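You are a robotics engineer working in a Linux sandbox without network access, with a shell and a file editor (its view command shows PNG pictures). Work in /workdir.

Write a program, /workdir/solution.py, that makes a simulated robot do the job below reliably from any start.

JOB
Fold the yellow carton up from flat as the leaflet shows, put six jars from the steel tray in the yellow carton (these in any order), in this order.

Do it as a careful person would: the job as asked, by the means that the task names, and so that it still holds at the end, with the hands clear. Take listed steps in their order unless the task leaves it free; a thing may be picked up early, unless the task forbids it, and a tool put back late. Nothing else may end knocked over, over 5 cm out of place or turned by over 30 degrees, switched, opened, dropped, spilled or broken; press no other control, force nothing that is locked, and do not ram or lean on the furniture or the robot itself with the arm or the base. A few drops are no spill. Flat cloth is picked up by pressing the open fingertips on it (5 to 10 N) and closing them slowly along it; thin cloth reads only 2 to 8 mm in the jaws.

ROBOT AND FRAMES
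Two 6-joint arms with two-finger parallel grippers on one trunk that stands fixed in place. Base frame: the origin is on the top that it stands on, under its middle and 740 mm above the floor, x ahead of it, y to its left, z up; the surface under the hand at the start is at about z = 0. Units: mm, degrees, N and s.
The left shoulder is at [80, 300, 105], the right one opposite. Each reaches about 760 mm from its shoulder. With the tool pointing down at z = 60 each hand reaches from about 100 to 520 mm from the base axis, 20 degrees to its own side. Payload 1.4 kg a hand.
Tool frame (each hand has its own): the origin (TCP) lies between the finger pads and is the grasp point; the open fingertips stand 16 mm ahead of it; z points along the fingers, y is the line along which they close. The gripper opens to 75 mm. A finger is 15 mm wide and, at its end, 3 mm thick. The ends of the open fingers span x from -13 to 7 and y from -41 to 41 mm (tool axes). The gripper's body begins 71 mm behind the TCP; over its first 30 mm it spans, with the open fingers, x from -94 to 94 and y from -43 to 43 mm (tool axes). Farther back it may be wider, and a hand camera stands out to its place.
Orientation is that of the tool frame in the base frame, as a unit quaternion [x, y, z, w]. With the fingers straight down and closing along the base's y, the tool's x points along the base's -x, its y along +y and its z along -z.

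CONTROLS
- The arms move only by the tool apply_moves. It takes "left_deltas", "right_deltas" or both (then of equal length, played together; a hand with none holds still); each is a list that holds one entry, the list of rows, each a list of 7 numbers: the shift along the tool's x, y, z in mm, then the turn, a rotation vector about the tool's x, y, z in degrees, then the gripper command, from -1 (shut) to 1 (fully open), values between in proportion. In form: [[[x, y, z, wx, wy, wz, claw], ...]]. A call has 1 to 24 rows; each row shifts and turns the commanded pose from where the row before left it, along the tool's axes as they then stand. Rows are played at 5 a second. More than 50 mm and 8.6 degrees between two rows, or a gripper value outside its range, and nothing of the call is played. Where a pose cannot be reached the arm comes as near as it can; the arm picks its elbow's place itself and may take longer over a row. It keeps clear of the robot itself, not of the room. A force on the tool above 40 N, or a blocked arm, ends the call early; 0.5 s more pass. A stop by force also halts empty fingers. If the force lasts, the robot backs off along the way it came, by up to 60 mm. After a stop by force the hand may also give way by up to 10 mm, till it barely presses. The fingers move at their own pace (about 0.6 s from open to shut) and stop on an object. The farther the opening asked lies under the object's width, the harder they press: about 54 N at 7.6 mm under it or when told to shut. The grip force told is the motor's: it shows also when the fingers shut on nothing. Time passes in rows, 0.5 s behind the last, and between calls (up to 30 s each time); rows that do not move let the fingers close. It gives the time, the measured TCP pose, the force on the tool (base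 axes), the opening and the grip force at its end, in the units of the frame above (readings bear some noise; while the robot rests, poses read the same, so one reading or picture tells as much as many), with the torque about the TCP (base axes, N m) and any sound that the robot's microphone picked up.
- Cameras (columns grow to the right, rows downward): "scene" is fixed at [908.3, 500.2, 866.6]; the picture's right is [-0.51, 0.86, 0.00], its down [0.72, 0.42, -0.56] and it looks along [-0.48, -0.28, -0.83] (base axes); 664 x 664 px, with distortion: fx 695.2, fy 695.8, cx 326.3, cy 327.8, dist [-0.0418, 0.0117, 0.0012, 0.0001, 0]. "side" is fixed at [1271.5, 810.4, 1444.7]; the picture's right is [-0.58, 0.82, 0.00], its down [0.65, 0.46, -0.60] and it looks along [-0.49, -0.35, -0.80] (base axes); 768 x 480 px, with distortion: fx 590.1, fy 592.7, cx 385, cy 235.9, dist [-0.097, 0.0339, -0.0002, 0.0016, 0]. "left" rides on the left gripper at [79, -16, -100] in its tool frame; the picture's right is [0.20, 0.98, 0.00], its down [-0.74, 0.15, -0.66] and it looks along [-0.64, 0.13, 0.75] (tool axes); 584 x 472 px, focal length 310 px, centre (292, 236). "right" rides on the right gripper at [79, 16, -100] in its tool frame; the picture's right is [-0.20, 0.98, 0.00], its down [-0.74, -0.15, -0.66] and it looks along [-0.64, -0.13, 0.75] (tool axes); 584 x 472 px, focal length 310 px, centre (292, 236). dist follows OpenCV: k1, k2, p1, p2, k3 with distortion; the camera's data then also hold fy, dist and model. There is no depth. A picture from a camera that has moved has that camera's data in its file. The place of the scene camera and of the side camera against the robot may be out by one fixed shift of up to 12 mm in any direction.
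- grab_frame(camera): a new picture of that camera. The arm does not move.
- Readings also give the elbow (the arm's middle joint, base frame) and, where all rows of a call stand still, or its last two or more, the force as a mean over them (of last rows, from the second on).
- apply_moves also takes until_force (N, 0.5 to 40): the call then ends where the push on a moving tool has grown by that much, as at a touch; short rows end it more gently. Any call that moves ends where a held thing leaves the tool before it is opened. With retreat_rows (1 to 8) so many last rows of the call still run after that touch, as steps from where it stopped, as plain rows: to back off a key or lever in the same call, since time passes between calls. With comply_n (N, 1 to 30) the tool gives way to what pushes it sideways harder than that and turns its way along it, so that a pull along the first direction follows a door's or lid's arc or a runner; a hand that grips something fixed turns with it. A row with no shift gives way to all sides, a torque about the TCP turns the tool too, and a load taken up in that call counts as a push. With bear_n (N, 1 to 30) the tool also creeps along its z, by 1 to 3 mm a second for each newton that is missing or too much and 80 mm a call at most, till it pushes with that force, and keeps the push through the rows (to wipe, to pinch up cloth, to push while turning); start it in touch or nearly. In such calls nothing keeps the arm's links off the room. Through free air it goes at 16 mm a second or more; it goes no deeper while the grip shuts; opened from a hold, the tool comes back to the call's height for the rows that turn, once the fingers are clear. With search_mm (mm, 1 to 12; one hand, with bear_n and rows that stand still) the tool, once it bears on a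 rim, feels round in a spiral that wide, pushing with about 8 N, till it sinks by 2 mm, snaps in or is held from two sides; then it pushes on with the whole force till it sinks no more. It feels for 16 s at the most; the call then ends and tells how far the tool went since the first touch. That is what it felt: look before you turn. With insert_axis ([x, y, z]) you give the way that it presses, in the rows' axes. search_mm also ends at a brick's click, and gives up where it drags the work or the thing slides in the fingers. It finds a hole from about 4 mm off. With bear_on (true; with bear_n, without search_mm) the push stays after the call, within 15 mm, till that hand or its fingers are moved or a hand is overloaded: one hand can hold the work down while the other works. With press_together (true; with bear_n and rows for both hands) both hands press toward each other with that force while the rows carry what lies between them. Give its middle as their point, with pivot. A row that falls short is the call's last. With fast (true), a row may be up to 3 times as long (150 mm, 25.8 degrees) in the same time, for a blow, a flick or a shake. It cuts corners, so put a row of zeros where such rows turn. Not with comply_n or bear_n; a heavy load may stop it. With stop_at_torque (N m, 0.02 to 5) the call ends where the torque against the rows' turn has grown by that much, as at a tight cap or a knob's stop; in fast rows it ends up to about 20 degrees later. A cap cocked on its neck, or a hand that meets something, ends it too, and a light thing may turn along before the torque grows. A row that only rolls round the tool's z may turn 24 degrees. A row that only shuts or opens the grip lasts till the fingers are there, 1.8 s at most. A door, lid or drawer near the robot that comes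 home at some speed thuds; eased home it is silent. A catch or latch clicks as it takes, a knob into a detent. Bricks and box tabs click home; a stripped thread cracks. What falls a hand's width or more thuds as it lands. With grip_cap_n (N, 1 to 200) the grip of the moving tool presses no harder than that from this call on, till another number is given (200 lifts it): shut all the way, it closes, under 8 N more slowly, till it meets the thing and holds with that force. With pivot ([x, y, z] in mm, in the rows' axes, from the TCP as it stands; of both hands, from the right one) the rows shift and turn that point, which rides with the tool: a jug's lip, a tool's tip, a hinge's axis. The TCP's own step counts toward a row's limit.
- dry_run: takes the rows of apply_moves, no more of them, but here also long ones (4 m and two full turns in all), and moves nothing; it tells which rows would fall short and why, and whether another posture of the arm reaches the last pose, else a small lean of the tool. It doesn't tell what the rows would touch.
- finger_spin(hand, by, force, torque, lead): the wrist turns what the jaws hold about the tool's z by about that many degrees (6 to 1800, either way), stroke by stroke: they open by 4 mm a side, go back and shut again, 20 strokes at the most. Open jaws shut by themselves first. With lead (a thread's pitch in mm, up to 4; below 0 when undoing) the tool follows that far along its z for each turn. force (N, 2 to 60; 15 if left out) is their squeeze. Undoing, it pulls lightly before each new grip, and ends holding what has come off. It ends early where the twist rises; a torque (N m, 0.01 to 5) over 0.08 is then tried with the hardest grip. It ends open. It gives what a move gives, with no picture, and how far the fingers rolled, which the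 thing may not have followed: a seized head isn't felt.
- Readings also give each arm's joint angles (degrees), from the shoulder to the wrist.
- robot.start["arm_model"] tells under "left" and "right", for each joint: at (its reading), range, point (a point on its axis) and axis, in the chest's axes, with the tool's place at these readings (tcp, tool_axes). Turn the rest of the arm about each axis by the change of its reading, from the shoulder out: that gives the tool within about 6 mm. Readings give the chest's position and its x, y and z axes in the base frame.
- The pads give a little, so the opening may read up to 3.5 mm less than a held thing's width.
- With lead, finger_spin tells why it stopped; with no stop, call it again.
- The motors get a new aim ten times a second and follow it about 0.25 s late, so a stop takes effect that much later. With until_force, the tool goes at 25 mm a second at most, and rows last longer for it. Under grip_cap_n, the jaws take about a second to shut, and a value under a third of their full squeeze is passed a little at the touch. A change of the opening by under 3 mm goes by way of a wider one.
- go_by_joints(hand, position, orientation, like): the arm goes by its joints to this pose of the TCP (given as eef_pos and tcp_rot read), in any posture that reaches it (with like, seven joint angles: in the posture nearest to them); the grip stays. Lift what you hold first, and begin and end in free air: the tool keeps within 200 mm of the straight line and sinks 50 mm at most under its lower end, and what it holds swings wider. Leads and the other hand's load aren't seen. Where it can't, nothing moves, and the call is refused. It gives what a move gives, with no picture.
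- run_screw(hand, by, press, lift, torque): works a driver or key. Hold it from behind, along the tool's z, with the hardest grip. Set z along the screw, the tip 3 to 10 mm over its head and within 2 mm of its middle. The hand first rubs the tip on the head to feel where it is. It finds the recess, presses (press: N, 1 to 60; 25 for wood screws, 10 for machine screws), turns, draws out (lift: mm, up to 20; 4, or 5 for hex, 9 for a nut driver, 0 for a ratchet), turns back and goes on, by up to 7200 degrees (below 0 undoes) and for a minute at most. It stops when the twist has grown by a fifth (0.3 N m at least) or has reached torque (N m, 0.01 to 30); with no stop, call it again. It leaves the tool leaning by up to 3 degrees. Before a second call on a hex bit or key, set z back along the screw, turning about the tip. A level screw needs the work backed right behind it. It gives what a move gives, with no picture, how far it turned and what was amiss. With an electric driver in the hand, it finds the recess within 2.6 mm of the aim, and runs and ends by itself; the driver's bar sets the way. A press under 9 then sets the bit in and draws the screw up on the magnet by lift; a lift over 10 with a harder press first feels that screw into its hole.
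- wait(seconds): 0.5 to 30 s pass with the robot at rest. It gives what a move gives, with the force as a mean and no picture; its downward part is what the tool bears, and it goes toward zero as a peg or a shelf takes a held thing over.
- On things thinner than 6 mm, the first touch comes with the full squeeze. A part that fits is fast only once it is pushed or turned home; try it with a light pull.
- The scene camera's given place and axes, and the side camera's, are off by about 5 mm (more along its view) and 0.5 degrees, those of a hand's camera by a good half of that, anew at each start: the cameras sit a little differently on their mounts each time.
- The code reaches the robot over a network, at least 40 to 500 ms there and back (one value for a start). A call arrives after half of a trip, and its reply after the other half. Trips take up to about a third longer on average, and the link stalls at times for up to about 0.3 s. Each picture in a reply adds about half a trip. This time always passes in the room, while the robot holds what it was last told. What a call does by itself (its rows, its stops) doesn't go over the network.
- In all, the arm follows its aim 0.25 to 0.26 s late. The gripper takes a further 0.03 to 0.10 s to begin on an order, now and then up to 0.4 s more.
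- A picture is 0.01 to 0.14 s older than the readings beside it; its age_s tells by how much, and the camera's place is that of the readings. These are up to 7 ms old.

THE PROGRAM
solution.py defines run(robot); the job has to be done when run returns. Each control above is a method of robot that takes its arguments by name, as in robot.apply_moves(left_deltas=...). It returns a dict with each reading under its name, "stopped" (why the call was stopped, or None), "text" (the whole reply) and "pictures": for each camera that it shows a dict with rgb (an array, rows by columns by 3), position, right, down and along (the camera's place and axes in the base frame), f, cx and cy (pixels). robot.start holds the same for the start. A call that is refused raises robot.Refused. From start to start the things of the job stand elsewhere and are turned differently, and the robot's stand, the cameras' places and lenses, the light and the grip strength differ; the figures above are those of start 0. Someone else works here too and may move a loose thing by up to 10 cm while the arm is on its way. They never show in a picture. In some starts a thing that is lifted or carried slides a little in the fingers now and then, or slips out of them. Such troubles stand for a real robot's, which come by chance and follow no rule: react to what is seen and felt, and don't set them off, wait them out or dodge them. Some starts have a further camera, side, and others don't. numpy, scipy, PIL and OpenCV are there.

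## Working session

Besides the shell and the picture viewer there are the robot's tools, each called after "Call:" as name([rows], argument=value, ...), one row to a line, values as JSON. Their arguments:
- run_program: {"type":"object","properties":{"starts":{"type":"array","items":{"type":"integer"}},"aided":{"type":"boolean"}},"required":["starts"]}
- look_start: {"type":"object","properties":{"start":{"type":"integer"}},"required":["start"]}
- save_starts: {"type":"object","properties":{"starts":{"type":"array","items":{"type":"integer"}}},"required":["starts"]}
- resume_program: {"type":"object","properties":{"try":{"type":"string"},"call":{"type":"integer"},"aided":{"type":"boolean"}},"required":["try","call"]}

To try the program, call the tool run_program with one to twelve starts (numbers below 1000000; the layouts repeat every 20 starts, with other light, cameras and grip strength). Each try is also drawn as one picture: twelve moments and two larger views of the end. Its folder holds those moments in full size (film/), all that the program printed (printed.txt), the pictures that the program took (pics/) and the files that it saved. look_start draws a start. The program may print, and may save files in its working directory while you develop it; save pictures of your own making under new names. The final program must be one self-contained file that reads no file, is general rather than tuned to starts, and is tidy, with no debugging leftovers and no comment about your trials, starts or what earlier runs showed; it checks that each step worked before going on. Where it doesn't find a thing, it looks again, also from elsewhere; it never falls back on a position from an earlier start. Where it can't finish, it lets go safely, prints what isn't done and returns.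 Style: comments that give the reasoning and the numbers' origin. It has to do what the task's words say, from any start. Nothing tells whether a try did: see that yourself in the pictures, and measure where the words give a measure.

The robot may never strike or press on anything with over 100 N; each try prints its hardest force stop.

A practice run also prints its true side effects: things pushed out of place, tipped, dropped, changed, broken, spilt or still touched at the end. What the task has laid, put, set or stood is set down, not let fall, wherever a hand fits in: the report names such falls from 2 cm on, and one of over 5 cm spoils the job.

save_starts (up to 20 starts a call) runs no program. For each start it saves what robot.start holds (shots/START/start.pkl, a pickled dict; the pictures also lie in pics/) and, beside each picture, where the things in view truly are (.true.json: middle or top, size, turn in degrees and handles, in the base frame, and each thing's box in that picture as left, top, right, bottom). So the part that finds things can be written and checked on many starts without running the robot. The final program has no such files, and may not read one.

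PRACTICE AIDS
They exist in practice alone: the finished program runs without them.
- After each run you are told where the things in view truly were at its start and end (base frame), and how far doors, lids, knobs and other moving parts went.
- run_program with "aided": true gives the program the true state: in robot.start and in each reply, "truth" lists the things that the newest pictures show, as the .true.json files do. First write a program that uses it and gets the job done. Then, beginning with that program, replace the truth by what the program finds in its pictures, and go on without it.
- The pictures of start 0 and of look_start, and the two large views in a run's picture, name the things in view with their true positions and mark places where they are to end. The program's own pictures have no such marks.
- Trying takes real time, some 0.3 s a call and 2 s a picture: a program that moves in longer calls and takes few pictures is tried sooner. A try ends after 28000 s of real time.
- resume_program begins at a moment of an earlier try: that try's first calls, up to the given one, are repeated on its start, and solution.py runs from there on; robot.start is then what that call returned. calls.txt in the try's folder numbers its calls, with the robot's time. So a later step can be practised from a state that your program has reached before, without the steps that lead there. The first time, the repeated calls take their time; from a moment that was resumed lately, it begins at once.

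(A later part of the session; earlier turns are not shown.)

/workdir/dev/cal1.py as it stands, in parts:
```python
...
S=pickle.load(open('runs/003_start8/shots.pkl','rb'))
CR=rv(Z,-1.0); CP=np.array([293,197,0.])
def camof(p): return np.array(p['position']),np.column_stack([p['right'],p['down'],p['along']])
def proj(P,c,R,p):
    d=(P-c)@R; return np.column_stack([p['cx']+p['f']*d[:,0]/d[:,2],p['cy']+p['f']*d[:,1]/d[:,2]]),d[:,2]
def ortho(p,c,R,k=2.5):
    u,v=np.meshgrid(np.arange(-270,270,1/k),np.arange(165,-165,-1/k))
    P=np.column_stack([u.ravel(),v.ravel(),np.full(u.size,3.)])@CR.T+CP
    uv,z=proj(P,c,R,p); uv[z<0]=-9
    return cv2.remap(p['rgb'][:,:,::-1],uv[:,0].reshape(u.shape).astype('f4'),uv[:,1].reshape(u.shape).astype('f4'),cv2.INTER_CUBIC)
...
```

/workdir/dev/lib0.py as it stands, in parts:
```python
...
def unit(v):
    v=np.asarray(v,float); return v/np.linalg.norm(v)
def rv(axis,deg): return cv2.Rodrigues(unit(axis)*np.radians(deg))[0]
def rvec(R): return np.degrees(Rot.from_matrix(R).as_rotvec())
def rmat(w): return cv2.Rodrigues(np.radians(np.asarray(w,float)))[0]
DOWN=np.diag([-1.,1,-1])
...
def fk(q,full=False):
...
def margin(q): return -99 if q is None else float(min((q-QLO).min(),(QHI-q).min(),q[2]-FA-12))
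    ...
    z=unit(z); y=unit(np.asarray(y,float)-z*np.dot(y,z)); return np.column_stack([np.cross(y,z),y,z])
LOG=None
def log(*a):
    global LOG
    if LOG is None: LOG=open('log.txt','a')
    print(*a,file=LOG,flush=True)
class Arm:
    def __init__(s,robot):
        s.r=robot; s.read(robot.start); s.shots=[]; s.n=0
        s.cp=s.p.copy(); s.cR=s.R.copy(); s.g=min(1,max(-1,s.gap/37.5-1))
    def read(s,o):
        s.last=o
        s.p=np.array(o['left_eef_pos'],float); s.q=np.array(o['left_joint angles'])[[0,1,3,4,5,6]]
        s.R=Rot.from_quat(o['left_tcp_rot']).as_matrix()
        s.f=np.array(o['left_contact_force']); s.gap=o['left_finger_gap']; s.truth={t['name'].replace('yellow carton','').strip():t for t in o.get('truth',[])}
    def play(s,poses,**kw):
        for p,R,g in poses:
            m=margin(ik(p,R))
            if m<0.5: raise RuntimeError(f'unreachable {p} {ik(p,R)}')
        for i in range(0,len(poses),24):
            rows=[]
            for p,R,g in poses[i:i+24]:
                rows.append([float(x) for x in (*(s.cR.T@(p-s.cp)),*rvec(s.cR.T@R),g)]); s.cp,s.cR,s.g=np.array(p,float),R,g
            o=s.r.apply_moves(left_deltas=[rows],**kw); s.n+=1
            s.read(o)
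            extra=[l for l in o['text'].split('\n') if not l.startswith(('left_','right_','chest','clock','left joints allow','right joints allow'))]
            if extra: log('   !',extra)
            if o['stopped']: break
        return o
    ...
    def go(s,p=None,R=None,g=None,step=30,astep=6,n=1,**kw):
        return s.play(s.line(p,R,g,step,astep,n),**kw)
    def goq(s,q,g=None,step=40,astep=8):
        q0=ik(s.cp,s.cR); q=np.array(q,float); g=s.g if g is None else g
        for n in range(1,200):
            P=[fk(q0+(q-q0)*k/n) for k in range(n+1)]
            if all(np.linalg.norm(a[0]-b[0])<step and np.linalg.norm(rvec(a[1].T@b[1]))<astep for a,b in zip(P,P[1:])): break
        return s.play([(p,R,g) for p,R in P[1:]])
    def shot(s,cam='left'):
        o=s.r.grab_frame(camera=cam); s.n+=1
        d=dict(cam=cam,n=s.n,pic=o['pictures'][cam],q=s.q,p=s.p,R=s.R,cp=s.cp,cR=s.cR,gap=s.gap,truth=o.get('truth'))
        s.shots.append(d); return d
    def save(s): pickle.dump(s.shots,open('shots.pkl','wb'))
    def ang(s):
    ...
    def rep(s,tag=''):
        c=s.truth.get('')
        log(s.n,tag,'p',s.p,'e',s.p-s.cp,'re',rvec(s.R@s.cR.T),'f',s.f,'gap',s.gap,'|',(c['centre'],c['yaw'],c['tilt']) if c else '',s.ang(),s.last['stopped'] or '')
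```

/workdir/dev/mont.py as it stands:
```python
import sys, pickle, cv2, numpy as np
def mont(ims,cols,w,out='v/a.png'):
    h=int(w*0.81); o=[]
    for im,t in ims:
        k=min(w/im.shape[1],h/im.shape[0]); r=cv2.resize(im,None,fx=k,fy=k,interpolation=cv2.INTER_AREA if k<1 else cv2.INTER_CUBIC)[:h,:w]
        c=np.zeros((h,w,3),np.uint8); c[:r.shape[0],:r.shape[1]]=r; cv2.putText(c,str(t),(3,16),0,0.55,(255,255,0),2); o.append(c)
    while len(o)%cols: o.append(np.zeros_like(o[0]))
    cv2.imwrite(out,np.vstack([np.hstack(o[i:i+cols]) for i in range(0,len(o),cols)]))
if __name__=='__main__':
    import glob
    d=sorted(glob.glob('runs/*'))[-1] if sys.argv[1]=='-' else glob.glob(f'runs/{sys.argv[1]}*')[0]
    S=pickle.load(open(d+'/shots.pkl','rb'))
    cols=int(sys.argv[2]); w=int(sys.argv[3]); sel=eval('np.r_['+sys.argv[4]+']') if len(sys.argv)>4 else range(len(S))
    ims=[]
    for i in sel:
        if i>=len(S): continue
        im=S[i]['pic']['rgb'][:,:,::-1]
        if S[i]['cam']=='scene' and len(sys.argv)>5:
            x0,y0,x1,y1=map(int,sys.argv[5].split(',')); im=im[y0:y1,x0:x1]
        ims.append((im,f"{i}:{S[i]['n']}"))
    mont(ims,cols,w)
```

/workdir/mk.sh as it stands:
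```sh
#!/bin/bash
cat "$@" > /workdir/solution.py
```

View /workdir/v/a.png

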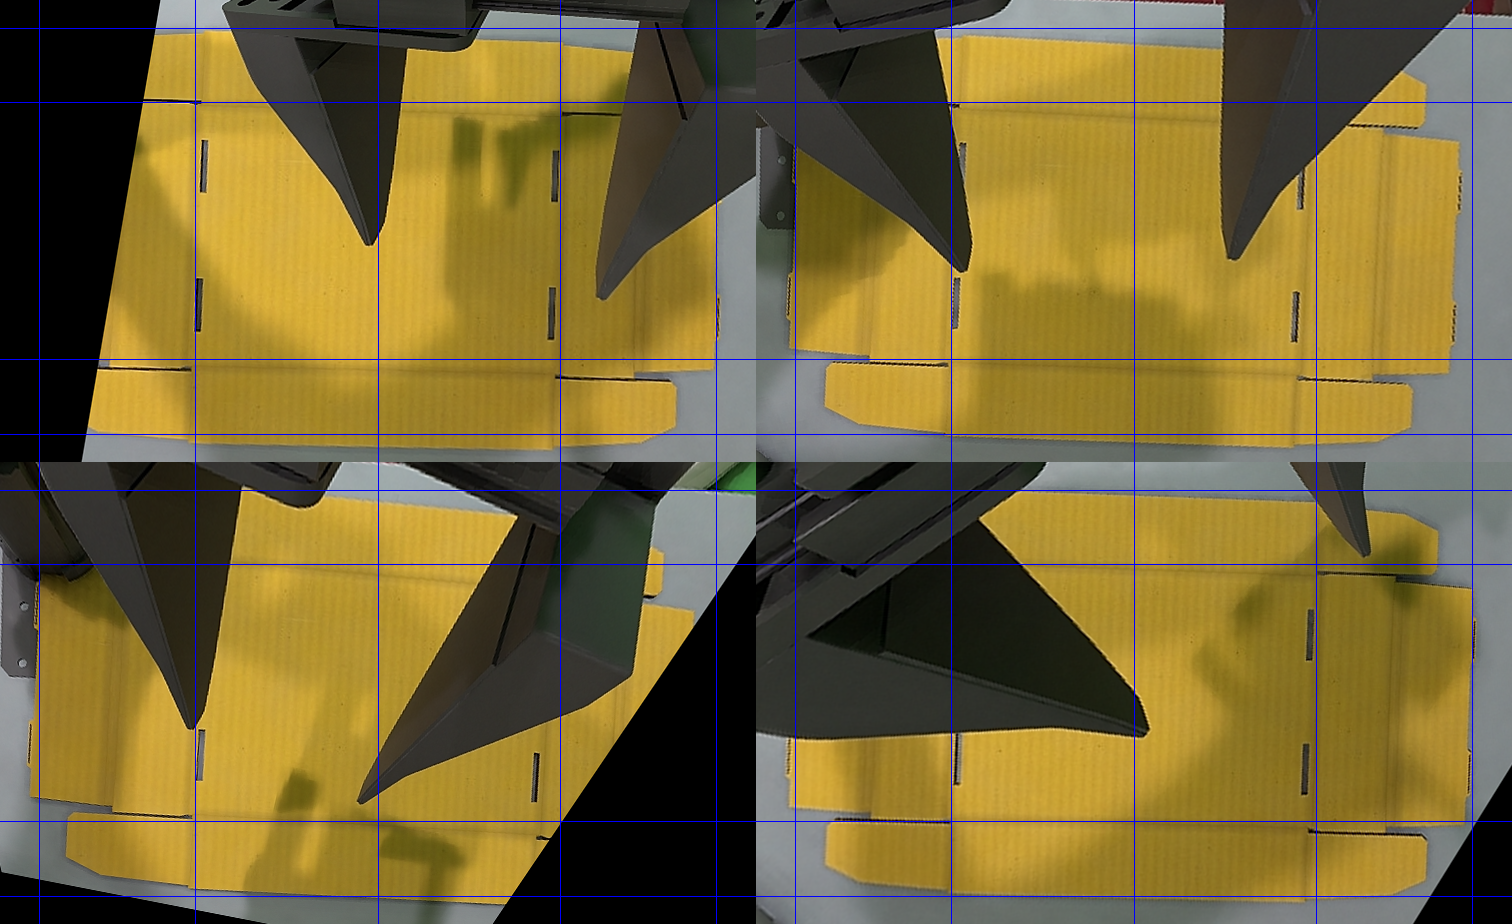

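```bash
cd /workdir; cat > dev/cal2.py <<'EOF'
import sys; sys.path.insert(0,'dev')
from cal1 import *
names='wallv wallu earv0 earu1 earv1 earu2 earv2 earvin outv outu inv inu tabu tabv0 tabv1 su0 su1 sv0 sv1'.split()
g0=np.array([145,130,143,190,139,212,127,93.5,91.5,184,87,241,244,33,66,123,127,31,68.])
def segs(g):
    wallv,wallu,earv0,earu1,earv1,earu2,earv2,earvin,outv,outu,inv,inu,tabu,tabv0,tabv1,su0,su1,sv0,sv1=g
    # counter-clockwise: material on the left
    L=[((wallu-4,wallv),(0,wallv),10),((earu1,earv1),(130,earv0),6),((earu2,earv2),(earu1,earv1),3),((earu2,earvin),(earu2,earv2),4),((190,earvin),(earu2-2,earvin),3),
       ((inu,inv),(214,inv),3),((inu,70),(inu,inv),2),((inu,0),(inu,28),3),((su0,sv0),(su0,sv1),4),((su1,sv1),(su1,sv0),4),((su0,sv1),(su1,sv1),1),((su1,sv0),(su0,sv0),1)]
    P=[];N=[]
    for a,b,n in L:
        a=np.array(a,float);b=np.array(b,float); d=unit(b-a); nn=np.array([d[1],-d[0]])
        for k in range(n):
            for su in (1,-1):
                for sv in (1,-1):
                    P.append([*((a+(b-a)*(k+.5)/n)*[su,sv]),3]); N.append([nn[0]*su,nn[1]*sv,0])
    return np.array(P),np.array(N)
def yel(rgb):
    f=cv2.GaussianBlur(rgb.astype('f4'),(0,0),0.6); return np.clip((np.minimum(f[...,0]*1.1,f[...,1]*1.2)-f[...,2])/(f.max(2)+15),0,0.6)
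allS=S[:23]
dark=np.mean([yel(s['pic']['rgb'])>0.45 for s in allS],0)
FM=np.zeros((472,584),np.uint8)
cv2.fillPoly(FM,[np.array([(207,168),(22,325),(60,440),(60,472),(475,472),(530,405),(470,315),(378,198),(352,290),(352,368),(290,368),(285,395),(175,388),(214,200)])],1)
FM=cv2.dilate(FM,np.ones((9,9)))
def match(Yi,p,c,R,g,rad):
    P,N=segs(g); W=P@CR.T+CP; uv,z=proj(W,c,R,p); T=np.cross(Z,N)@CR.T
    t=proj(W+T,c,R,p)[0]-uv; n=np.column_stack([t[:,1],-t[:,0]]); n/=np.linalg.norm(n,axis=1)[:,None]
    sg=np.sign(np.sum((proj(W+N@CR.T,c,R,p)[0]-uv)*n,1)); n*=sg[:,None]
    s=np.arange(-rad,rad+.1,.25); Q=uv[:,None]+s[None,:,None]*n[:,None]
    val=ndi.map_coordinates(Yi,[Q[...,1],Q[...,0]],order=1,cval=np.nan); m=ndi.map_coordinates(FM,[Q[...,1],Q[...,0]],order=0,cval=1).max(1)
    gr=ndi.gaussian_filter1d(np.nan_to_num(val),3,axis=1,order=1)*-4
    k=(gr*np.exp(-(s/rad)**2*.5)).argmax(1); ok=(z>30)&(m==0)&(gr[np.arange(len(k)),k]>0.07)&~np.isnan(val).any(1)
    # edges that face the camera show their lower rim
    face=np.sum((c-W)*(N@CR.T),1)>0
    return ok,Q[np.arange(len(k)),k],n,face
def resid(x,g,c,R,p,M):
    ok,Q,n,face=M; P,N=segs(g); P[face,2]=0
    uv,z=proj(P@CR.T+CP,c+x[:3],rmat(x[3:])@R,p); return np.sum((uv-Q)*n,1)[ok]
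if __name__=='__main__':
    Yi=[yel(s['pic']['rgb']) for s in allS]; xs=np.zeros((23,6)); g=g0.copy()
    for it,rad in enumerate((30,20,12,6,4,3)):
        Ms=[]
        for i,s in enumerate(allS):
            p=s['pic']; c,R=camof(p); x=xs[i]
            for rep in range(2):
                M=match(Yi[i],p,c+x[:3],rmat(x[3:])@R,g,rad)
                if rad>10: M=(M[0]&(np.abs(segs(g)[0][:,0]-125)>4)&(np.abs(segs(g)[0][:,0]+125)>4),)+M[1:]
                x=least_squares(lambda x:np.r_[resid(x,g,c,R,p,M),x[:3]/12,x[3:]/4],x,loss='soft_l1',f_scale=0.5 if rad<10 else 2).x
            xs[i]=x; Ms.append(M)
        if it>=3:
            def F(v):
                gg=v[:19]; o=[(gg-g0)*0.05,[(gg[0]-145)*30]]
                for i,s in enumerate(allS):
                    x=v[19+6*i:25+6*i]; o+= [resid(x,gg,*camof(s['pic']),s['pic'],Ms[i]),x[:3]/12,x[3:]/4]
                return np.concatenate(o)
            r=least_squares(F,np.r_[g,xs.ravel()],loss='soft_l1',f_scale=0.5,max_nfev=6); g=r.x[:19]; xs=r.x[19:].reshape(-1,6)
    print(dict(zip(names,g.round(1).tolist())))
    for i,s in enumerate(allS):
        r=resid(xs[i],g,*camof(s['pic']),s['pic'],Ms[i]); print(i,xs[i],len(r),np.median(abs(r)).round(2))
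    pickle.dump((g,xs,Ms),open('dev/cal2.pkl','wb'))
    acc=[]
    for i,s in enumerate(allS):
        p=dict(s['pic']); c,R=camof(p); rgb=p['rgb'].astype('f4'); rgb[FM>0]=np.nan; p['rgb']=rgb
        im=ortho(p,c+xs[i,:3],rmat(xs[i,3:])@R,k=2.6); im[im.sum(2)==0]=np.nan; acc.append(im.astype('f2'))
    im=np.nan_to_num(np.nanmedian(np.array(acc).astype('f4'),0)).clip(0,255).astype('u1'); cv2.imwrite('v/a.png',im)
EOF
time python3 dev/cal2.py 2>&1 | grep -v Warn
```

```text
{'wallv': 145.0, 'wallu': 129.7, 'earv0': 142.9, 'earu1': 190.0, 'earv1': 138.7, 'earu2': 215.2, 'earv2': 127.0, 'earvin': 95.0, 'outv': 91.5, 'outu': 184.0, 'inv': 87.2, 'inu': 242.2, 'tabu': 244.0, 'tabv0': 33.0, 'tabv1': 66.0, 'su0': 122.4, 'su1': 127.2, 'sv0': 30.7, 'sv1': 67.1}
0 [-2.7 -4.6 -0.1  0.1 -2.2  2.9] 63 0.02
1 [ -9.6 -10.9  -3.4  -1.4  -2.8   3.2] 91 0.04
2 [-10.8  -5.1  -0.6  -1.1  -2.6   3.1] 61 0.26
3 [-12.4  -8.1  -4.3  -2.2  -3.3   2.7] 64 0.22
4 [ -9.7 -10.5  -5.2  -1.6  -3.5   2.9] 83 0.03
5 [-4.7  3.2 -0.9  0.4 -1.8  2.5] 77 0.24
6 [-3.4  1.6  2.1 -0.  -1.5  2.8] 98 0.12
7 [-5.9  3.2 -1.6  0.8 -0.7  1.7] 105 0.22
8 [-6.4  5.1 -1.1  0.3 -1.5  2.1] 46 0.06
9 [-3.2  1.4  3.3 -0.4 -1.6  2.8] 65 0.03
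10 [-3.2  0.2  6.8 -1.2 -2.1  2.6] 55 0.07
11 [-4.5  4.2  2.7  0.  -1.9  2.8] 85 0.25
12 [-6.3  4.4  3.  -0.1 -1.4  2.5] 124 0.04
13 [-2.  -1.8  2.4 -0.2 -2.3  3.1] 72 0.26
14 [-3.6  2.5  4.9 -0.1 -2.   2.9] 67 0.27
15 [-2.8  2.3  5.5 -0.4 -2.1  3.1] 73 0.2
16 [-8.7  6.   4.4 -0.5 -0.7  1.9] 110 0.05
17 [-8.9  8.2  2.8 -0.1 -0.8  2.1] 127 0.2
18 [-30.2  58.2 -35.9  -4.   -0.5   5.1] 21 0.29
19 [-7.   7.7  3.4  0.5 -1.3  2.4] 91 0.05
20 [-6.6  9.   5.1 -1.  -0.9  2.1] 102 0.06
21 [-5.1 -6.7  2.  -1.9 -3.   2.9] 84 0.03
22 [-3.2 -4.4  0.   0.1 -2.2  2.8] 61 0.02
real	3m41.476s
user	3m36.680s
sys	0m4.601s
```

View /workdir/v/a.png

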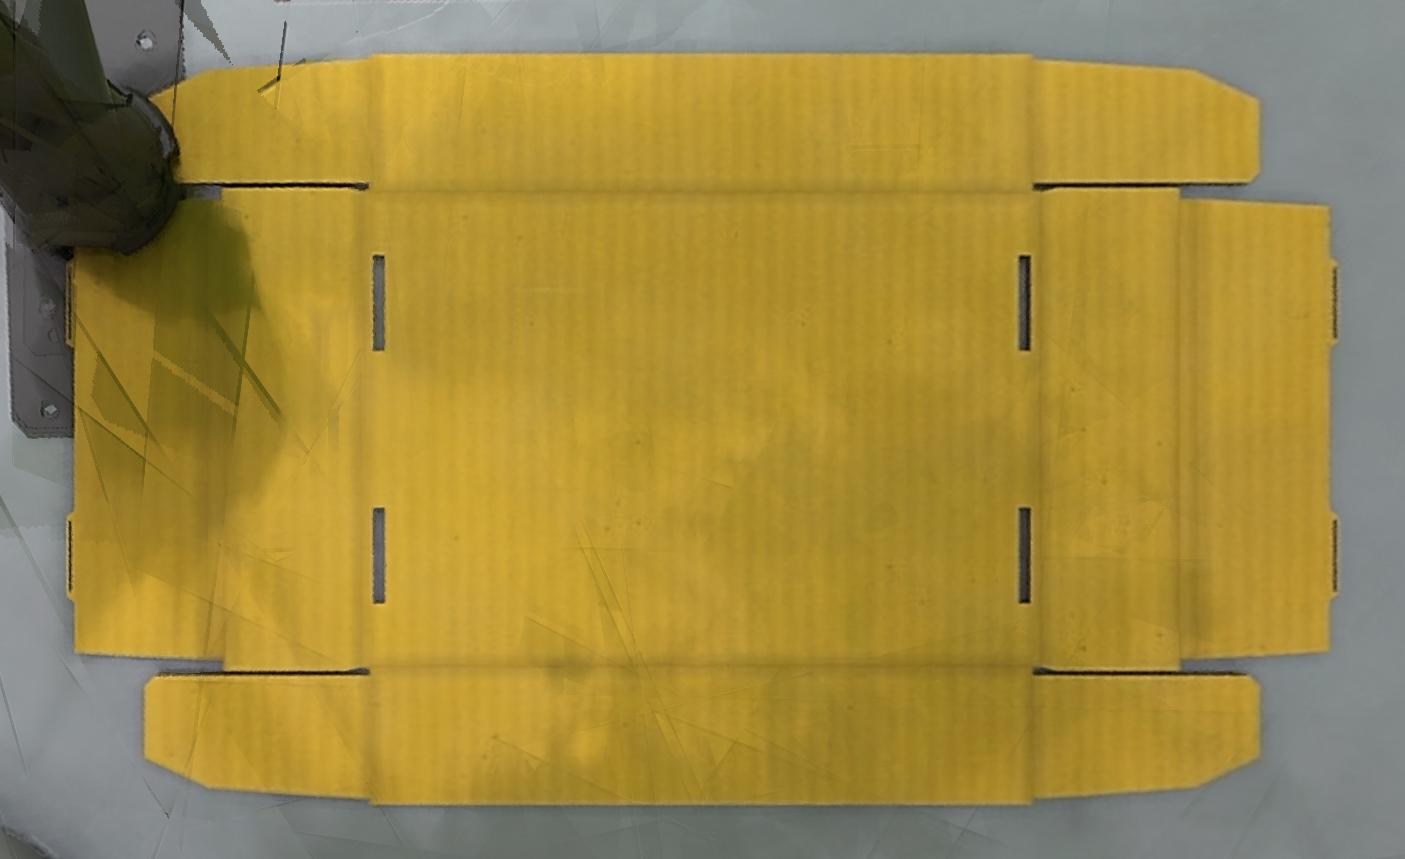

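```bash
cd /workdir; cat > dev/cal3.py <<'EOF'
import sys; sys.path.insert(0,'dev')
from cal2 import *
g=np.array([144.4,127.3,142,190,138,214.6,127,94.4,92.7,184,86.5,241.6,244.5,32,65,122,126.7,30.4,67.])
_,xs,_=pickle.load(open('dev/cal2.pkl','rb'))
P0,N0=segs(g)
import cal2; cal2.segs=lambda g:(P0.copy(),N0)
Yi=[yel(s['pic']['rgb']) for s in allS]
use=[i for i in range(23) if i!=18]; Ms={}
for i in use:
    p=allS[i]['pic']; c,R=camof(p); x=xs[i]
    for rep in range(2):
        M=match(Yi[i],p,c+x[:3],rmat(x[3:])@R,g,3)
        x=least_squares(lambda x:np.r_[resid(x,g,c,R,p,M),x[:3]/30,x[3:]/10],x,loss='soft_l1',f_scale=0.5).x
    xs[i]=x; Ms[i]=M
s=allS[0]; c,R=camof(s['pic']); mc=s['R'].T@(c-s['p']); mR=s['R'].T@R
def grav(q):
    p,R,O,A=fk(q,True)
    m=[(1.2,(O[1]+O[2])/2,1),(1.0,(O[2]+O[3])/2,2),(0.45,O[4],3),(0.9,O[4]+R@[0,0,70],5)]
    return np.array([sum(np.cross((c-O[j])/1e3,-9.81*Z*w)@A[j] for w,c,last in m if last>=j) for j in range(6)])
def model(v,s,i):
    q=s['q']+v[:6]+v[12:18]*G[i]+v[21:27]*np.sign(G[i])*(abs(G[i])>0.02)
    p,R=fk(q); c=p+R@(mc+v[6:9]); Rc=R@rmat(v[9:12])@mR
    Rb=rv(Z,v[20]); c=Rb@(c-CP)+CP+[v[18],v[19],0]; return c,Rb@Rc
G={i:grav(allS[i]['q']) for i in use}
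np.set_printoptions(precision=2)
for name,w in (('offs',[0]*6+[1e3]*12),('offs+sag',[0]*6+[0]*6+[1e3]*6),('all',[0]*18)):
    def F(v,show=False):
        o=[]
        for i in use:
            s=allS[i]; c0,R0=camof(s['pic']); c,R=model(v,s,i); ct=c0+xs[i,:3]; Rt=rmat(xs[i,3:])@R0
            o.append(np.r_[(c+R@mR.T@-mc)-(ct+Rt@mR.T@-mc),rvec(R@Rt.T)*3])
        o=np.array(o)
        if show: print(name,'rms',np.sqrt((o**2).mean(0))/[1,1,1,3,3,3], 'max',abs(o).max(0)/[1,1,1,3,3,3])
        return np.r_[o.ravel(),v[:6]/5,v[6:9]/3,v[9:12]/.5,v[12:18]*(np.array(w[6:12])+.3),v[21:27]*(np.array(w[12:])+.5),v[18:21]/.4]
    v=least_squares(F,np.zeros(27),loss='soft_l1').x; F(v,True); print(' dq',v[:6],'mount',v[6:12],'\n sag',v[12:18],'bl',v[21:],'blank',v[18:21])
print(np.array([G[i] for i in use]).std(0))
EOF
time python3 dev/cal3.py 2>&1 | grep -v Warn
```

```text
offs rms [0.74 0.58 0.69 0.32 0.31 0.15] max [1.78 1.36 1.14 0.74 0.92 0.29]
 dq [-0.08 -0.59  0.93 -3.27  0.15  2.95] mount [-1.75 -0.06 -4.37 -0.36 -0.05 -0.01] 
 sag [-0.  0.  0.  0. -0.  0.] bl [ 0.  0.  0.  0. -0.  0.] blank [-9.48  0.21 -0.02]
offs+sag rms [0.66 0.65 0.57 0.25 0.26 0.16] max [1.54 1.44 1.09 0.66 0.9  0.35]
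 dq [ 0.03 -1.18  1.61 -3.5   0.32  3.01] mount [-1.85 -0.34 -5.53 -0.31 -0.17  0.01] 
 sag [-0.    0.1  -0.05  0.38 -0.99  0.  ] bl [0. 0. 0. 0. 0. 0.] blank [-8.42  0.19  0.03]
all rms [0.68 0.64 0.54 0.25 0.24 0.17] max [1.47 1.43 0.96 0.6  0.86 0.36]
 dq [ 0.04 -1.24  1.67 -3.53  0.32  3.01] mount [-1.8  -0.28 -5.67 -0.29 -0.17  0.  ] 
 sag [-0.    0.08 -0.11  0.35 -1.35 -0.  ] bl [0.   0.16 0.26 0.03 0.11 0.  ] blank [-8.37  0.19  0.03]
[0.   1.99 0.26 0.29 0.2  0.  ]
real	0m26.252s
user	0m24.524s
sys	0m0.385s
```

```bash
cd /workdir; python3 - <<'EOF'
s=open('dev/lib0.py').read()
s=s.replace("""        s.r=robot; s.read(robot.start); s.shots=[]; s.n=0
        s.cp=s.p.copy(); s.cR=s.R.copy(); s.g=min(1,max(-1,s.gap/37.5-1))
""","""        s.r=robot; s.dq=np.array(dq,float); s.sh=np.array(sh,float); s.read(robot.start); s.shots=[]; s.n=0
        s.cp=s.p.copy(); s.cR=s.R.copy(); s.g=min(75,s.gap); s.cq=s.q.copy()
        if os.path.exists(STATE) and robot.start['clock']>0:
            for n,clock,cq,g in pickle.load(open(STATE,'rb')):
                if abs(clock-robot.start['clock'])<0.01 and np.abs(cq-s.q).max()<8:
                    s.n=n; s.cq=cq; s.g=g; s.cp,s.cR=s.true(cq)
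        log('start n',s.n,s.p-s.cp)
    def true(s,q):
        p,R=fk(q+s.dq); return p+s.sh,R
    def ik(s,p,R):
        q=ik(p-s.sh,R); return None if q is None else q-s.dq
""").replace("def __init__(s,robot):","def __init__(s,robot,dq=[0]*6,sh=[0]*3):")
s=s.replace("""        s.R=Rot.from_quat(o['left_tcp_rot']).as_matrix()
""","""        s.q=ik(s.p,Rot.from_quat(o['left_tcp_rot']).as_matrix())*0.5+0.5*s.q; s.p,s.R=s.true(s.q)
""")
s=s.replace("m=margin(ik(p,R))","m=margin(s.ik(p,R))").replace("{ik(p,R)}","{s.ik(p,R)}")
s=s.replace("""                rows.append([float(x) for x in (*(s.cR.T@(p-s.cp)),*rvec(s.cR.T@R),g)]); s.cp,s.cR,s.g=np.array(p,float),R,g
""","""                p0,R0=fk(s.cq); s.cq=s.ik(p,R); p1,R1=fk(s.cq)
                rows.append([float(x) for x in (*(R0.T@(p1-p0)),*rvec(R0.T@R1),np.clip(g/37.5-1,-1,1))]); s.cp,s.cR,s.g=np.array(p,float),R,g
""")
s=s.replace("""            s.read(o)
            extra""","""            s.read(o); H=pickle.load(open(STATE,'rb')) if os.path.exists(STATE) else []; H.append((s.n,o['clock'],s.cq,s.g)); pickle.dump(H[-3000:],open(STATE,'wb'))
            extra""")
s=s.replace("LOG=None\n","LOG=None; STATE='/workdir/dev/state.pkl'\n",1)
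s=s.replace("q0=ik(s.cp,s.cR);","q0=s.cq;").replace("P=[fk(q0+","P=[s.true(q0+")
s=s.replace("""    def save(s)""","""    def to(s,p,R,g=None): return s.goq(s.ik(np.array(p,float),R),g)
    def save(s)""")
s=s.replace("'gap',s.gap,'|'","'gap',s.gap,s.last['left_grasp_force'],'|'")
s+='''
def cframe(a):
    c=a.truth['']; return np.array([*c['centre'][:2],0.]),rv(Z,(c['yaw']+90)%180-90)
def tippose(tip,R,gap,side):
    """pose whose finger on that side (of tool y) has its inner tip edge at tip"""
    return (np.array(tip,float)-R@[0,side*gap/2,16],R,gap)
def guard(f):
    def run(robot):
        a=Arm(robot,DQ,SH)
        try: f(a)
        except Exception as e:
            import traceback; log(traceback.format_exc()[-600:])
        a.save()
    return run
DQ=[-0.08,-0.59,0.93,-3.27,0.15,2.95]; SH=[-9.5,0.2,0]
'''
open('dev/lib0.py','w').write(s)
EOF
cat > dev/e.py <<'EOF'
@guard
def run(a):
    C,CR=cframe(a); U,V=CR[:,0],CR[:,1]
    R=CR@DOWN
    a.to(C+CR@[40,0,45],R,0); a.rep()
    for z in (28,24,22,20,18,16,14,12,9,6):
        a.go(C+CR@[40,0,z],step=3); a.rep(f'z{z}')
        if z in (20,12): a.shot()
    a.go(C+CR@[40,0,60],g=75)
    R=rv(U,-2.3)@CR@DOWN
    a.go(*tippose(C+CR@[40,77,30],R,75,-1)); a.rep()
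    a.go(*tippose(C+CR@[40,77,-3],R,75,-1),step=5); a.rep('down'); a.shot()
    a.go(*tippose(C+CR@[40,77,-3],R,64,-1),n=4); a.rep('pinch'); a.shot()
    for ph in (10,20,30,40,50,60):
        E=np.array([91.5+53*np.cos(np.radians(ph)),1+53*np.sin(np.radians(ph))])-[77,3]
        R=rv(U,np.degrees(np.arctan2(E[1],E[0])))@CR@DOWN
        a.go(*tippose(C+CR@[40,77,-3],R,np.linalg.norm(E)-3,-1),n=4); a.rep(f'ph{ph}')
        if ph%20==0: a.shot()
    a.shot('scene')
    a.go(g=75); a.rep('open')
    a.go(a.cp+[0,0,60]); a.rep('up')
    a.read(a.r.wait(seconds=5)); a.rep('wait'); a.shot('scene')
EOF
./mk.sh dev/lib0.py dev/e.py
```

```text
(no output)
```

Call:
run_program(starts=[8], aided=true)

```text
start 8: the program ran to its end; ended at 34 s after 33 calls; force stops 0; side effects: none; picture: runs/004_start8/film.png
truly, at the start (base frame, mm): yellow carton middle [293.0, 197.0, 2.0], turned 179.0 degrees; jar middle [710.0, 294.0, 54.0], turned 161.0 degrees; yellow carton inside top [293.0, 193.0, 3.0], turned 179.0 degrees; jar middle [794.0, 275.0, 54.0], turned 178.0 degrees; jar middle [755.0, 104.0, 54.0], turned 153.0 degrees; jar middle [691.0, 208.0, 54.0], turned 170.0 degrees; jar middle [775.0, 189.0, 54.0], turned -174.0 degrees; jar middle [671.0, 123.0, 54.0], turned 175.0 degrees; yellow carton left front ear middle [464.0, 311.0, 2.0], turned to 0.0 degrees (shut 90.0, open 0.0); yellow carton front wall middle [295.0, 315.0, 2.0], turned to 0.0 degrees (shut 90.0, open 0.0); yellow carton left outer wall middle [450.0, 194.0, 2.0], turned to 0.0 degrees (shut 90.0, open 0.0); yellow carton left wall top middle [480.0, 194.0, 2.0], turned to 0.0 degrees (shut 90.0, open 0.0); leaflet middle [362.0, -116.0, 133.0], turned -178.0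 degrees; yellow carton left inner wall middle [510.0, 193.0, 2.0], turned to 0.0 degrees (shut 90.0, open 0.0); yellow carton left back ear middle [460.0, 77.0, 2.0], turned to 0.0 degrees (shut 90.0, open 0.0); yellow carton back wall middle [291.0, 79.0, 2.0], turned to 0.0 degrees (shut 90.0, open 0.0)
truly, at the end (base frame, mm): yellow carton middle [293.0, 197.0, 2.0], turned 179.0 degrees; jar middle [710.0, 294.0, 54.0], turned 161.0 degrees; yellow carton inside top [293.0, 193.0, 3.0], turned 179.0 degrees; jar middle [794.0, 275.0, 54.0], turned 178.0 degrees; jar middle [755.0, 104.0, 54.0], turned 153.0 degrees; jar middle [691.0, 208.0, 54.0], turned 170.0 degrees; jar middle [775.0, 189.0, 54.0], turned -174.0 degrees; jar middle [671.0, 123.0, 54.0], turned 175.0 degrees; yellow carton front wall middle [295.0, 315.0, 2.0], turned to 0.5 degrees (shut 90.0, open 0.0); yellow carton left front ear middle [464.0, 311.0, 2.0], turned to 0.0 degrees (shut 90.0, open 0.0); yellow carton left outer wall middle [450.0, 194.0, 2.0], turned to 0.0 degrees (shut 90.0, open 0.0); yellow carton left wall top middle [480.0, 194.0, 2.0], turned to -0.0 degrees (shut 90.0, open 0.0); leaflet middle [362.0, -116.0, 133.0], turned -178.0 degrees; yellow carton left inner wall middle [509.0, 193.0, 2.0], turned to -0.0 degrees (shut 90.0, open 0.0); yellow carton back wall middle [291.0, 79.0, 2.0], turned to 0.0 degrees (shut 90.0, open 0.0); yellow carton right front ear middle [126.0, 317.0, 2.0], turned to 0.0 degrees (shut 90.0, open 0.0)
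truly, parts that move: yellow carton left front ear turns from 90 (shut) to 0 (open) degrees: 0 at the start, 0 to 0 on the way, 0 at the end; yellow carton front wall turns from 90 (shut) to 0 (open) degrees: 0 at the start, 0 to 0.5 on the way, 0.5 at the end; yellow carton left outer wall turns from 90 (shut) to 0 (open) degrees: 0 at the start, 0 to 0 on the way, 0 at the end; yellow carton left wall top turns from 90 (shut) to 0 (open) degrees: 0 at the start, 0 to 0 on the way, -0 at the end; yellow carton left inner wall turns from 90 (shut) to 0 (open) degrees: 0 at the start, 0 to 0 on the way, -0 at the end; yellow carton left back ear turns from 90 (shut) to 0 (open) degrees: 0 at the start, 0 to 0 on the way, -0 at the end; yellow carton back wall turns from 90 (shut) to 0 (open) degrees: 0 at the start, 0 to 0 on the way, 0 at the end; yellow carton right front ear turns from 90 (shut) to 0 (open) degrees: 0 at the start, 0 to 0 on the way, 0 at the end
```

```bash
cd /workdir; cat > L <<'EOF'
#!/bin/bash
d=$(ls -d /workdir/runs/* | tail -1); cut -c1-${1:-220} $d/log.txt | sed 's/  */ /g; s/\[ /[/g; s/\.0,/,/g'
EOF
chmod +x L; ./L; python3 dev/mont.py - 3 440
```

```text
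start n 0 [0. 0. 0.]
1 p [334.8 195.5 44.8] e [1.8 -0.8 -0.2] re [-0.1 0.6 -0.1] f [5.9 -0.7 -0.3] gap 0.0 42.5 | ([293, 197, 2.0], 179, 0) 
2 z28 p [333.8 195.1 30.3] e [0.8 -1.2 2.3] re [-0.3 0. -0.1] f [-0.1 0.8 2.6] gap 0.0 42.5 | ([293, 197, 2.0], 179, 0) 
3 z24 p [333.8 196.1 26.2] e [0.8 -0.2 2.2] re [-0.2 -0. 0.1] f [-0.5 1.2 2.3] gap 0.0 41.8 | ([293, 197, 2.0], 179, 0) 
4 z22 p [333.8 194.8 23.9] e [0.8 -1.5 1.9] re [-0.3 -0. -0.1] f [0.7 0.4 3.3] gap 0.0 42.4 | ([293, 197, 2.0], 179, 0) 
5 z20 p [334.1 195.4 22.8] e [1.1 -0.9 2.8] re [-0.3 -0.1 0. ] f [0.8 0.3 0.8] gap 0.0 42.0 | ([293, 197, 2.0], 179, 0) 
7 z18 p [334.4 195.9 20.9] e [1.4 -0.4 2.9] re [-0.3 -0.1 0.1] f [0. 0.1 2.9] gap 0.0 42.7 | ([293, 197, 2.0], 179, 0) 
8 z16 p [334.4 195.5 18.9] e [1.4 -0.8 2.9] re [-0.2 -0. 0. ] f [-0.3 0.9 2.5] gap 0.0 41.8 | ([293, 197, 2.0], 179, 0) 
9 z14 p [334.1 195.5 16.7] e [1.1 -0.8 2.7] re [-0.2 0. 0. ] f [-0.5 -0.2 1.6] gap 0.0 42.3 | ([293, 197, 2.0], 179, 0) 
10 z12 p [334.6 195.4 16.4] e [1.6 -0.9 4.4] re [-0.3 -0.1 0. ] f [-0.2 0.5 2.3] gap 0.0 42.7 | ([293, 197, 2.0], 179, 0) 
12 z9 p [334.7 195.4 16.4] e [1.7 -0.9 7.4] re [-0.3 -0.1 0. ] f [-0.5 0. 4.7] gap 0.0 42.2 | ([293, 197, 2.0], 179, 0) 
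13 z6 p [334.4 195.4 16.2] e [1.4 -0.9 10.2] re [-0.3 -0.1 0. ] f [1.2 -0.5 5.9] gap 0.0 42.3 | ([293, 197, 2.0], 179, 0) 
15 p [335.1 313.2 47.2] e [0.1 1.8 2.7] re [0.2 0.1 0.1] f [1. -1. 1.4] gap 75.0 0.1 | ([293, 197, 2.0], 179, 0) 
16 down p [335.3 312.9 14.5] e [0.3 1.5 3.1] re [0.3 -0. -0.2] f [-0.6 0.1 2.3] gap 75.0 0.1 | ([293, 197, 2.0], 179, 0) 
18 pinch p [335.5 308.4 15. ] e [0.6 2.5 3.3] re [0.1 -0. -0.2] f [-2.3 -0.5 0.8] gap 64.4 0.0 | ([293, 197, 2.0], 179, 0) 
20 ph10 p [335.5 306.2 19.6] e [0.6 2.7 3.2] re [0.3 -0.2 -0.4] f [-3.8 2.1 1.2] gap 64.0 0.2 | ([293, 197, 2.0], 179, 0) 
21 ph20 p [335.4 303. 24.4] e [0.6 2.9 4.2] re [0.5 -0.3 -0. ] f [0. 1.6 1.5] gap 64.0 0.2 | ([293, 197, 2.0], 179, 0) 
23 ph30 p [335.1 298.9 28.3] e [0.4 2.8 4.8] re [0.3 -0.3 -0.5] f [-0.7 0.9 0.1] gap 63.1 0.1 | ([293, 197, 2.0], 179, 0) 
24 ph40 p [335. 294.3 31.7] e [0.3 2.8 5.6] re [0.6 -0.4 -0.6] f [-0.6 1.7 1.1] gap 61.7 0.0 | ([293, 197, 2.0], 179, 0) 
26 ph50 p [334.5 290.2 33.7] e [-0.1 3.7 5.8] re [1. -0.1 -0.4] f [-0.3 2. 0.8] gap 58.8 0.0 | ([293, 197, 2.0], 179, 0) 
27 ph60 p [334. 284.9 35.3] e [-0.4 3.8 6.5] re [1.1 0.6 -0.7] f [-1.4 1.5 2.7] gap 57.5 0.1 | ([293, 197, 2.0], 179, 0) 
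30 open p [334.3 288.9 41.5] e [-0.1 7.8 12.7] re [2.7 0.9 -1.6] f [-0.5 0.4 4.1] gap 74.2 0.1 | ([293, 197, 2.0], 179, 0) 
31 up p [334.7 282.8 88.2] e [0.2 1.8 -0.6] re [0.6 0.4 -0.4] f [2.3 -1.2 -2.3] gap 74.5 0.1 | ([293, 197, 2.0], 179, 0) 
31 wait p [335. 282.7 88.2] e [0.5 1.6 -0.6] re [0.6 0.3 -0.5] f [0.8 0.2 -0.9] gap 74.5 0.0 | ([293, 197, 2.0], 179, 0) 
```

View /workdir/v/a.png

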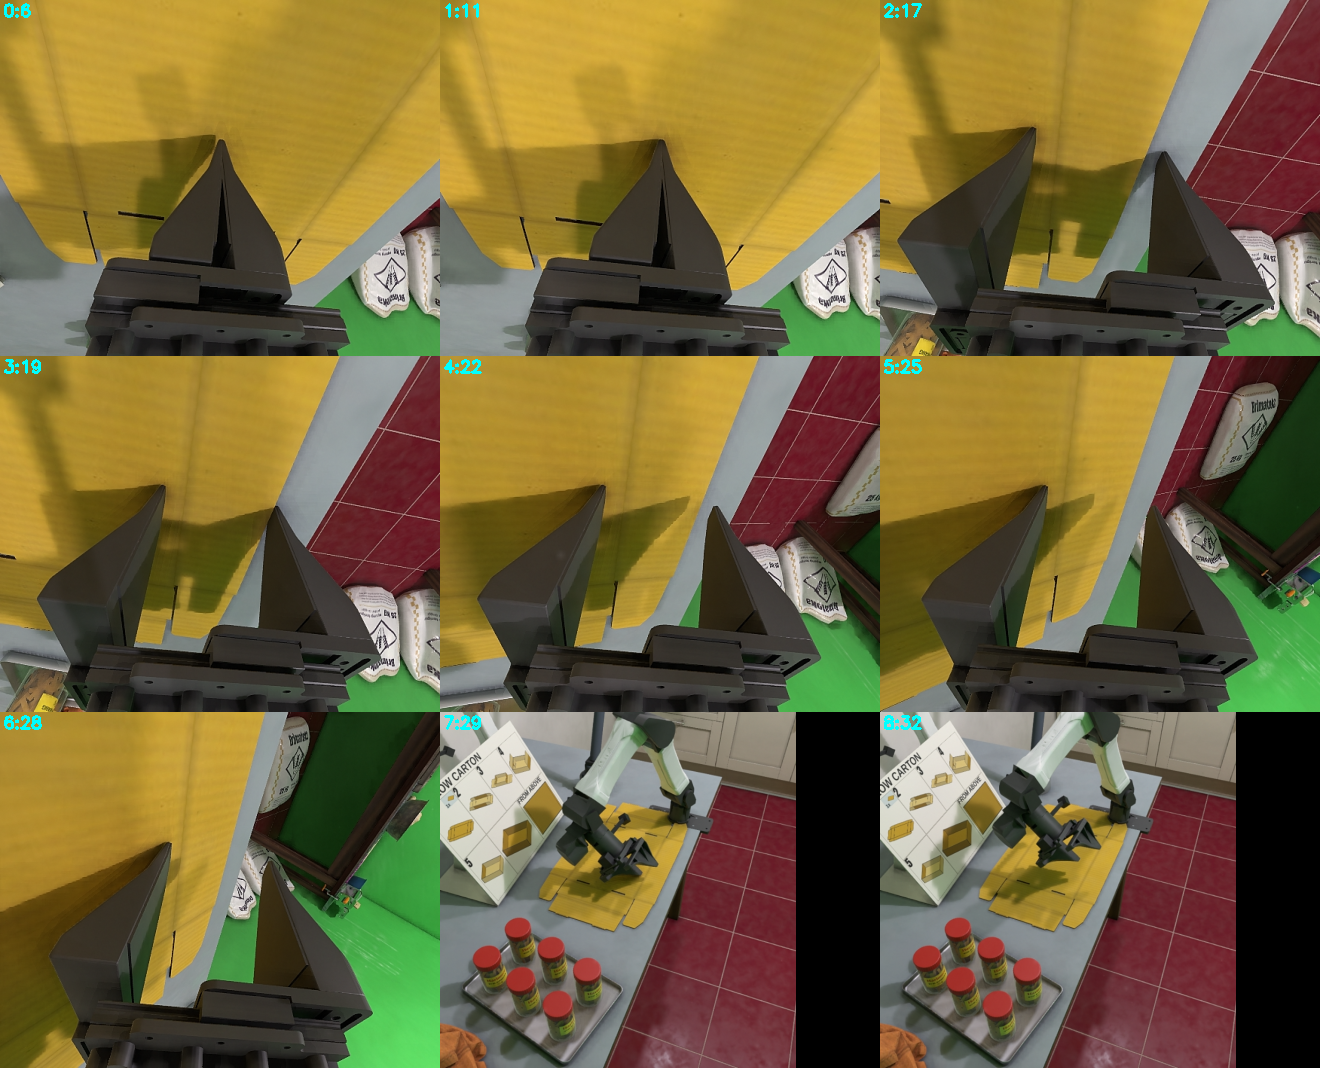

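```bash
cd /workdir; python3 - <<'EOF'
s=open('dev/lib0.py').read()
s=s.replace("""        for p,R,g in poses:
            m=""","""        for p,R,g,*_ in poses:
            m=""")
s=s.replace("for p,R,g in poses[i:i+24]:","for p,R,g,*F in poses[i:i+24]:")
s=s.replace("s.cq=s.ik(p,R); p1,R1","s.cq=s.ik(p,R); s.cq=s.cq+(give(s.cq+s.dq,F[0][0],F[0][1]-s.sh) if F else 0); p1,R1")
s=s.replace("""            extra=[""","""            s.data.append((s.q,s.cq,s.f,o['left_torque']))
            extra=[""").replace("s.shots=[];","s.shots=[]; s.data=[];")
s=s.replace("def save(s): pickle","def save(s): pickle.dump(s.data,open('data.pkl','wb')); pickle")
s=s.replace("LOG=None; STATE","""KP=np.array([80,80,80,10,10,10.])
def give(q,F,at):
    p,R,O,A=fk(q,True); return np.degrees(np.einsum('ij,ij->i',np.cross((at-O)/1e3,F),A)/KP)
LOG=None; STATE""",1)
s=s.replace("SH=[-9.5,0.2,0]","SH=[-9.5,0.2,2.6]")
s=s.replace('''def tippose(tip,R,gap,side):''','''def tippose(tip,R,gap,side,F=None):''').replace("    return (np.array(tip,float)-R@[0,side*gap/2,16],R,gap)","    return (np.array(tip,float)-R@[0,side*gap/2,16],R,gap)+(((np.array(F,float),np.array(tip,float)),) if F is not None else ())")
open('dev/lib0.py','w').write(s)
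EOF
cat > dev/e.py <<'EOF'
@guard
def run(a):
    C,CR=cframe(a); U,V=CR[:,0],CR[:,1]
    R=rv(U,-2.3)@CR@DOWN; A=C+CR@[40,76,3]
    a.to(*tippose(A+25*Z,R,75,-1)); a.rep()
    a.go(*tippose(A,R,75,-1),step=5); a.rep('down')
    a.play([tippose(A,R,75,-1,[0,0,-f]) for f in (4,8,12,12)]); a.rep('press')
    a.play([tippose(A,R,g,-1,[0,0,-12]) for g in (72,69,66,63,60,60)]); a.rep('pinch'); a.shot()
    for ph in (5,10,20,30,40,50,60):
        E=np.array([91.5+53*np.cos(np.radians(ph)),1+53*np.sin(np.radians(ph))])-[79,3]
        R=rv(U,np.degrees(np.arctan2(E[1],E[0])))@CR@DOWN
        a.play([tippose(A,a.cR@rmat(rvec(a.cR.T@R)*k/3),np.linalg.norm(E)-5,-1,[0,0,-10]) for k in (1,2,3)]); a.rep(f'ph{ph}')
        if ph%20==0: a.shot()
    a.shot('scene')
    a.play([tippose(A,R,75,-1,[0,0,-f]) for f in (7,4,2,0)]); a.rep('open')
    a.go(a.cp+[0,0,60]); a.rep('up')
    a.read(a.r.wait(seconds=5)); a.rep('wait'); a.shot('scene')
EOF
./mk.sh dev/lib0.py dev/e.py; cat > dev/kp.py <<'EOF'
import sys,glob; sys.path.insert(0,'dev')
from lib0 import *
D=[d for f in glob.glob('runs/*/data.pkl') for d in pickle.load(open(f,'rb'))]
E=[];T=[]
for q,cq,f,t in D:
    p,R,O,A=fk(q,True); T.append(np.einsum('ij,ij->i',np.cross((p-O)/1e3,f)+t,A)); E.append(np.radians(q-cq))
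E=np.array(E);T=np.array(T); np.set_printoptions(precision=2)
for j in range(6): c=np.polyfit(E[:,j],T[:,j],1); print(j,c,np.corrcoef(E[:,j],T[:,j])[0,1].round(2),np.degrees(E[:,j]).std().round(2))
EOF
```

```text
(no output)
```

Call:
run_program(starts=[8], aided=true)

```text
start 8: the program ran to its end; ended at 17 s after 17 calls; force stops 0; side effects: carton is still touched; picture: runs/005_start8/film.png
truly, at the start (base frame, mm): yellow carton middle [293.0, 197.0, 2.0], turned 179.0 degrees; jar middle [710.0, 294.0, 54.0], turned 161.0 degrees; yellow carton inside top [293.0, 193.0, 3.0], turned 179.0 degrees; jar middle [794.0, 275.0, 54.0], turned 178.0 degrees; jar middle [755.0, 104.0, 54.0], turned 153.0 degrees; jar middle [691.0, 208.0, 54.0], turned 170.0 degrees; jar middle [775.0, 189.0, 54.0], turned -174.0 degrees; jar middle [671.0, 123.0, 54.0], turned 175.0 degrees; yellow carton left front ear middle [464.0, 311.0, 2.0], turned to 0.0 degrees (shut 90.0, open 0.0); yellow carton front wall middle [295.0, 315.0, 2.0], turned to 0.0 degrees (shut 90.0, open 0.0); yellow carton left outer wall middle [450.0, 194.0, 2.0], turned to 0.0 degrees (shut 90.0, open 0.0); yellow carton left wall top middle [480.0, 194.0, 2.0], turned to 0.0 degrees (shut 90.0, open 0.0); leaflet middle [362.0, -116.0, 133.0], turned -178.0 degrees; yellow carton left inner wall middle [510.0, 193.0, 2.0], turned to 0.0 degrees (shut 90.0, open 0.0); yellow carton left back ear middle [460.0, 77.0, 2.0], turned to 0.0 degrees (shut 90.0, open 0.0); yellow carton back wall middle [291.0, 79.0, 2.0], turned to 0.0 degrees (shut 90.0, open 0.0)
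truly, at the end (base frame, mm): yellow carton middle [293.0, 198.0, 2.0], turned 179.0 degrees; jar middle [710.0, 294.0, 54.0], turned 161.0 degrees; yellow carton inside top [293.0, 194.0, 3.0], turned 179.0 degrees; jar middle [794.0, 275.0, 54.0], turned 178.0 degrees; jar middle [755.0, 104.0, 54.0], turned 153.0 degrees; jar middle [691.0, 208.0, 54.0], turned 170.0 degrees; jar middle [775.0, 189.0, 54.0], turned -174.0 degrees; jar middle [671.0, 123.0, 54.0], turned 175.0 degrees; yellow carton front wall middle [295.0, 316.0, 2.0], turned to 0.0 degrees (shut 90.0, open 0.0); yellow carton left front ear middle [464.0, 312.0, 2.0], turned to 0.1 degrees (shut 90.0, open 0.0); yellow carton left outer wall middle [451.0, 196.0, 2.0], turned to 0.1 degrees (shut 90.0, open 0.0); yellow carton left wall top middle [481.0, 195.0, 2.0], turned to -0.0 degrees (shut 90.0, open 0.0); leaflet middle [362.0, -116.0, 133.0], turned -178.0 degrees; yellow carton left inner wall middle [510.0, 195.0, 2.0], turned to -0.0 degrees (shut 90.0, open 0.0); yellow carton right front ear middle [126.0, 317.0, 2.0], turned to 0.0 degrees (shut 90.0, open 0.0); yellow carton back wall middle [291.0, 80.0, 2.0], turned to -0.0 degrees (shut 90.0, open 0.0)
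truly, parts that move: yellow carton left front ear turns from 90 (shut) to 0 (open) degrees: 0 at the start, 0 to 0.1 on the way, 0.1 at the end; yellow carton front wall turns from 90 (shut) to 0 (open) degrees: 0 at the start, 0 to 5.9 on the way, 0 at the end; yellow carton left outer wall turns from 90 (shut) to 0 (open) degrees: 0 at the start, 0 to 0.1 on the way, 0.1 at the end; yellow carton left wall top turns from 90 (shut) to 0 (open) degrees: 0 at the start, 0 to 0 on the way, -0 at the end; yellow carton left inner wall turns from 90 (shut) to 0 (open) degrees: 0 at the start, 0 to 0 on the way, -0 at the end; yellow carton left back ear turns from 90 (shut) to 0 (open) degrees: 0 at the start, 0 to 0 on the way, 0 at the end; yellow carton back wall turns from 90 (shut) to 0 (open) degrees: 0 at the start, 0 to 0 on the way, -0 at the end; yellow carton right front ear turns from 90 (shut) to 0 (open) degrees: 0 at the start, 0 to 0 on the way, 0 at the end
```

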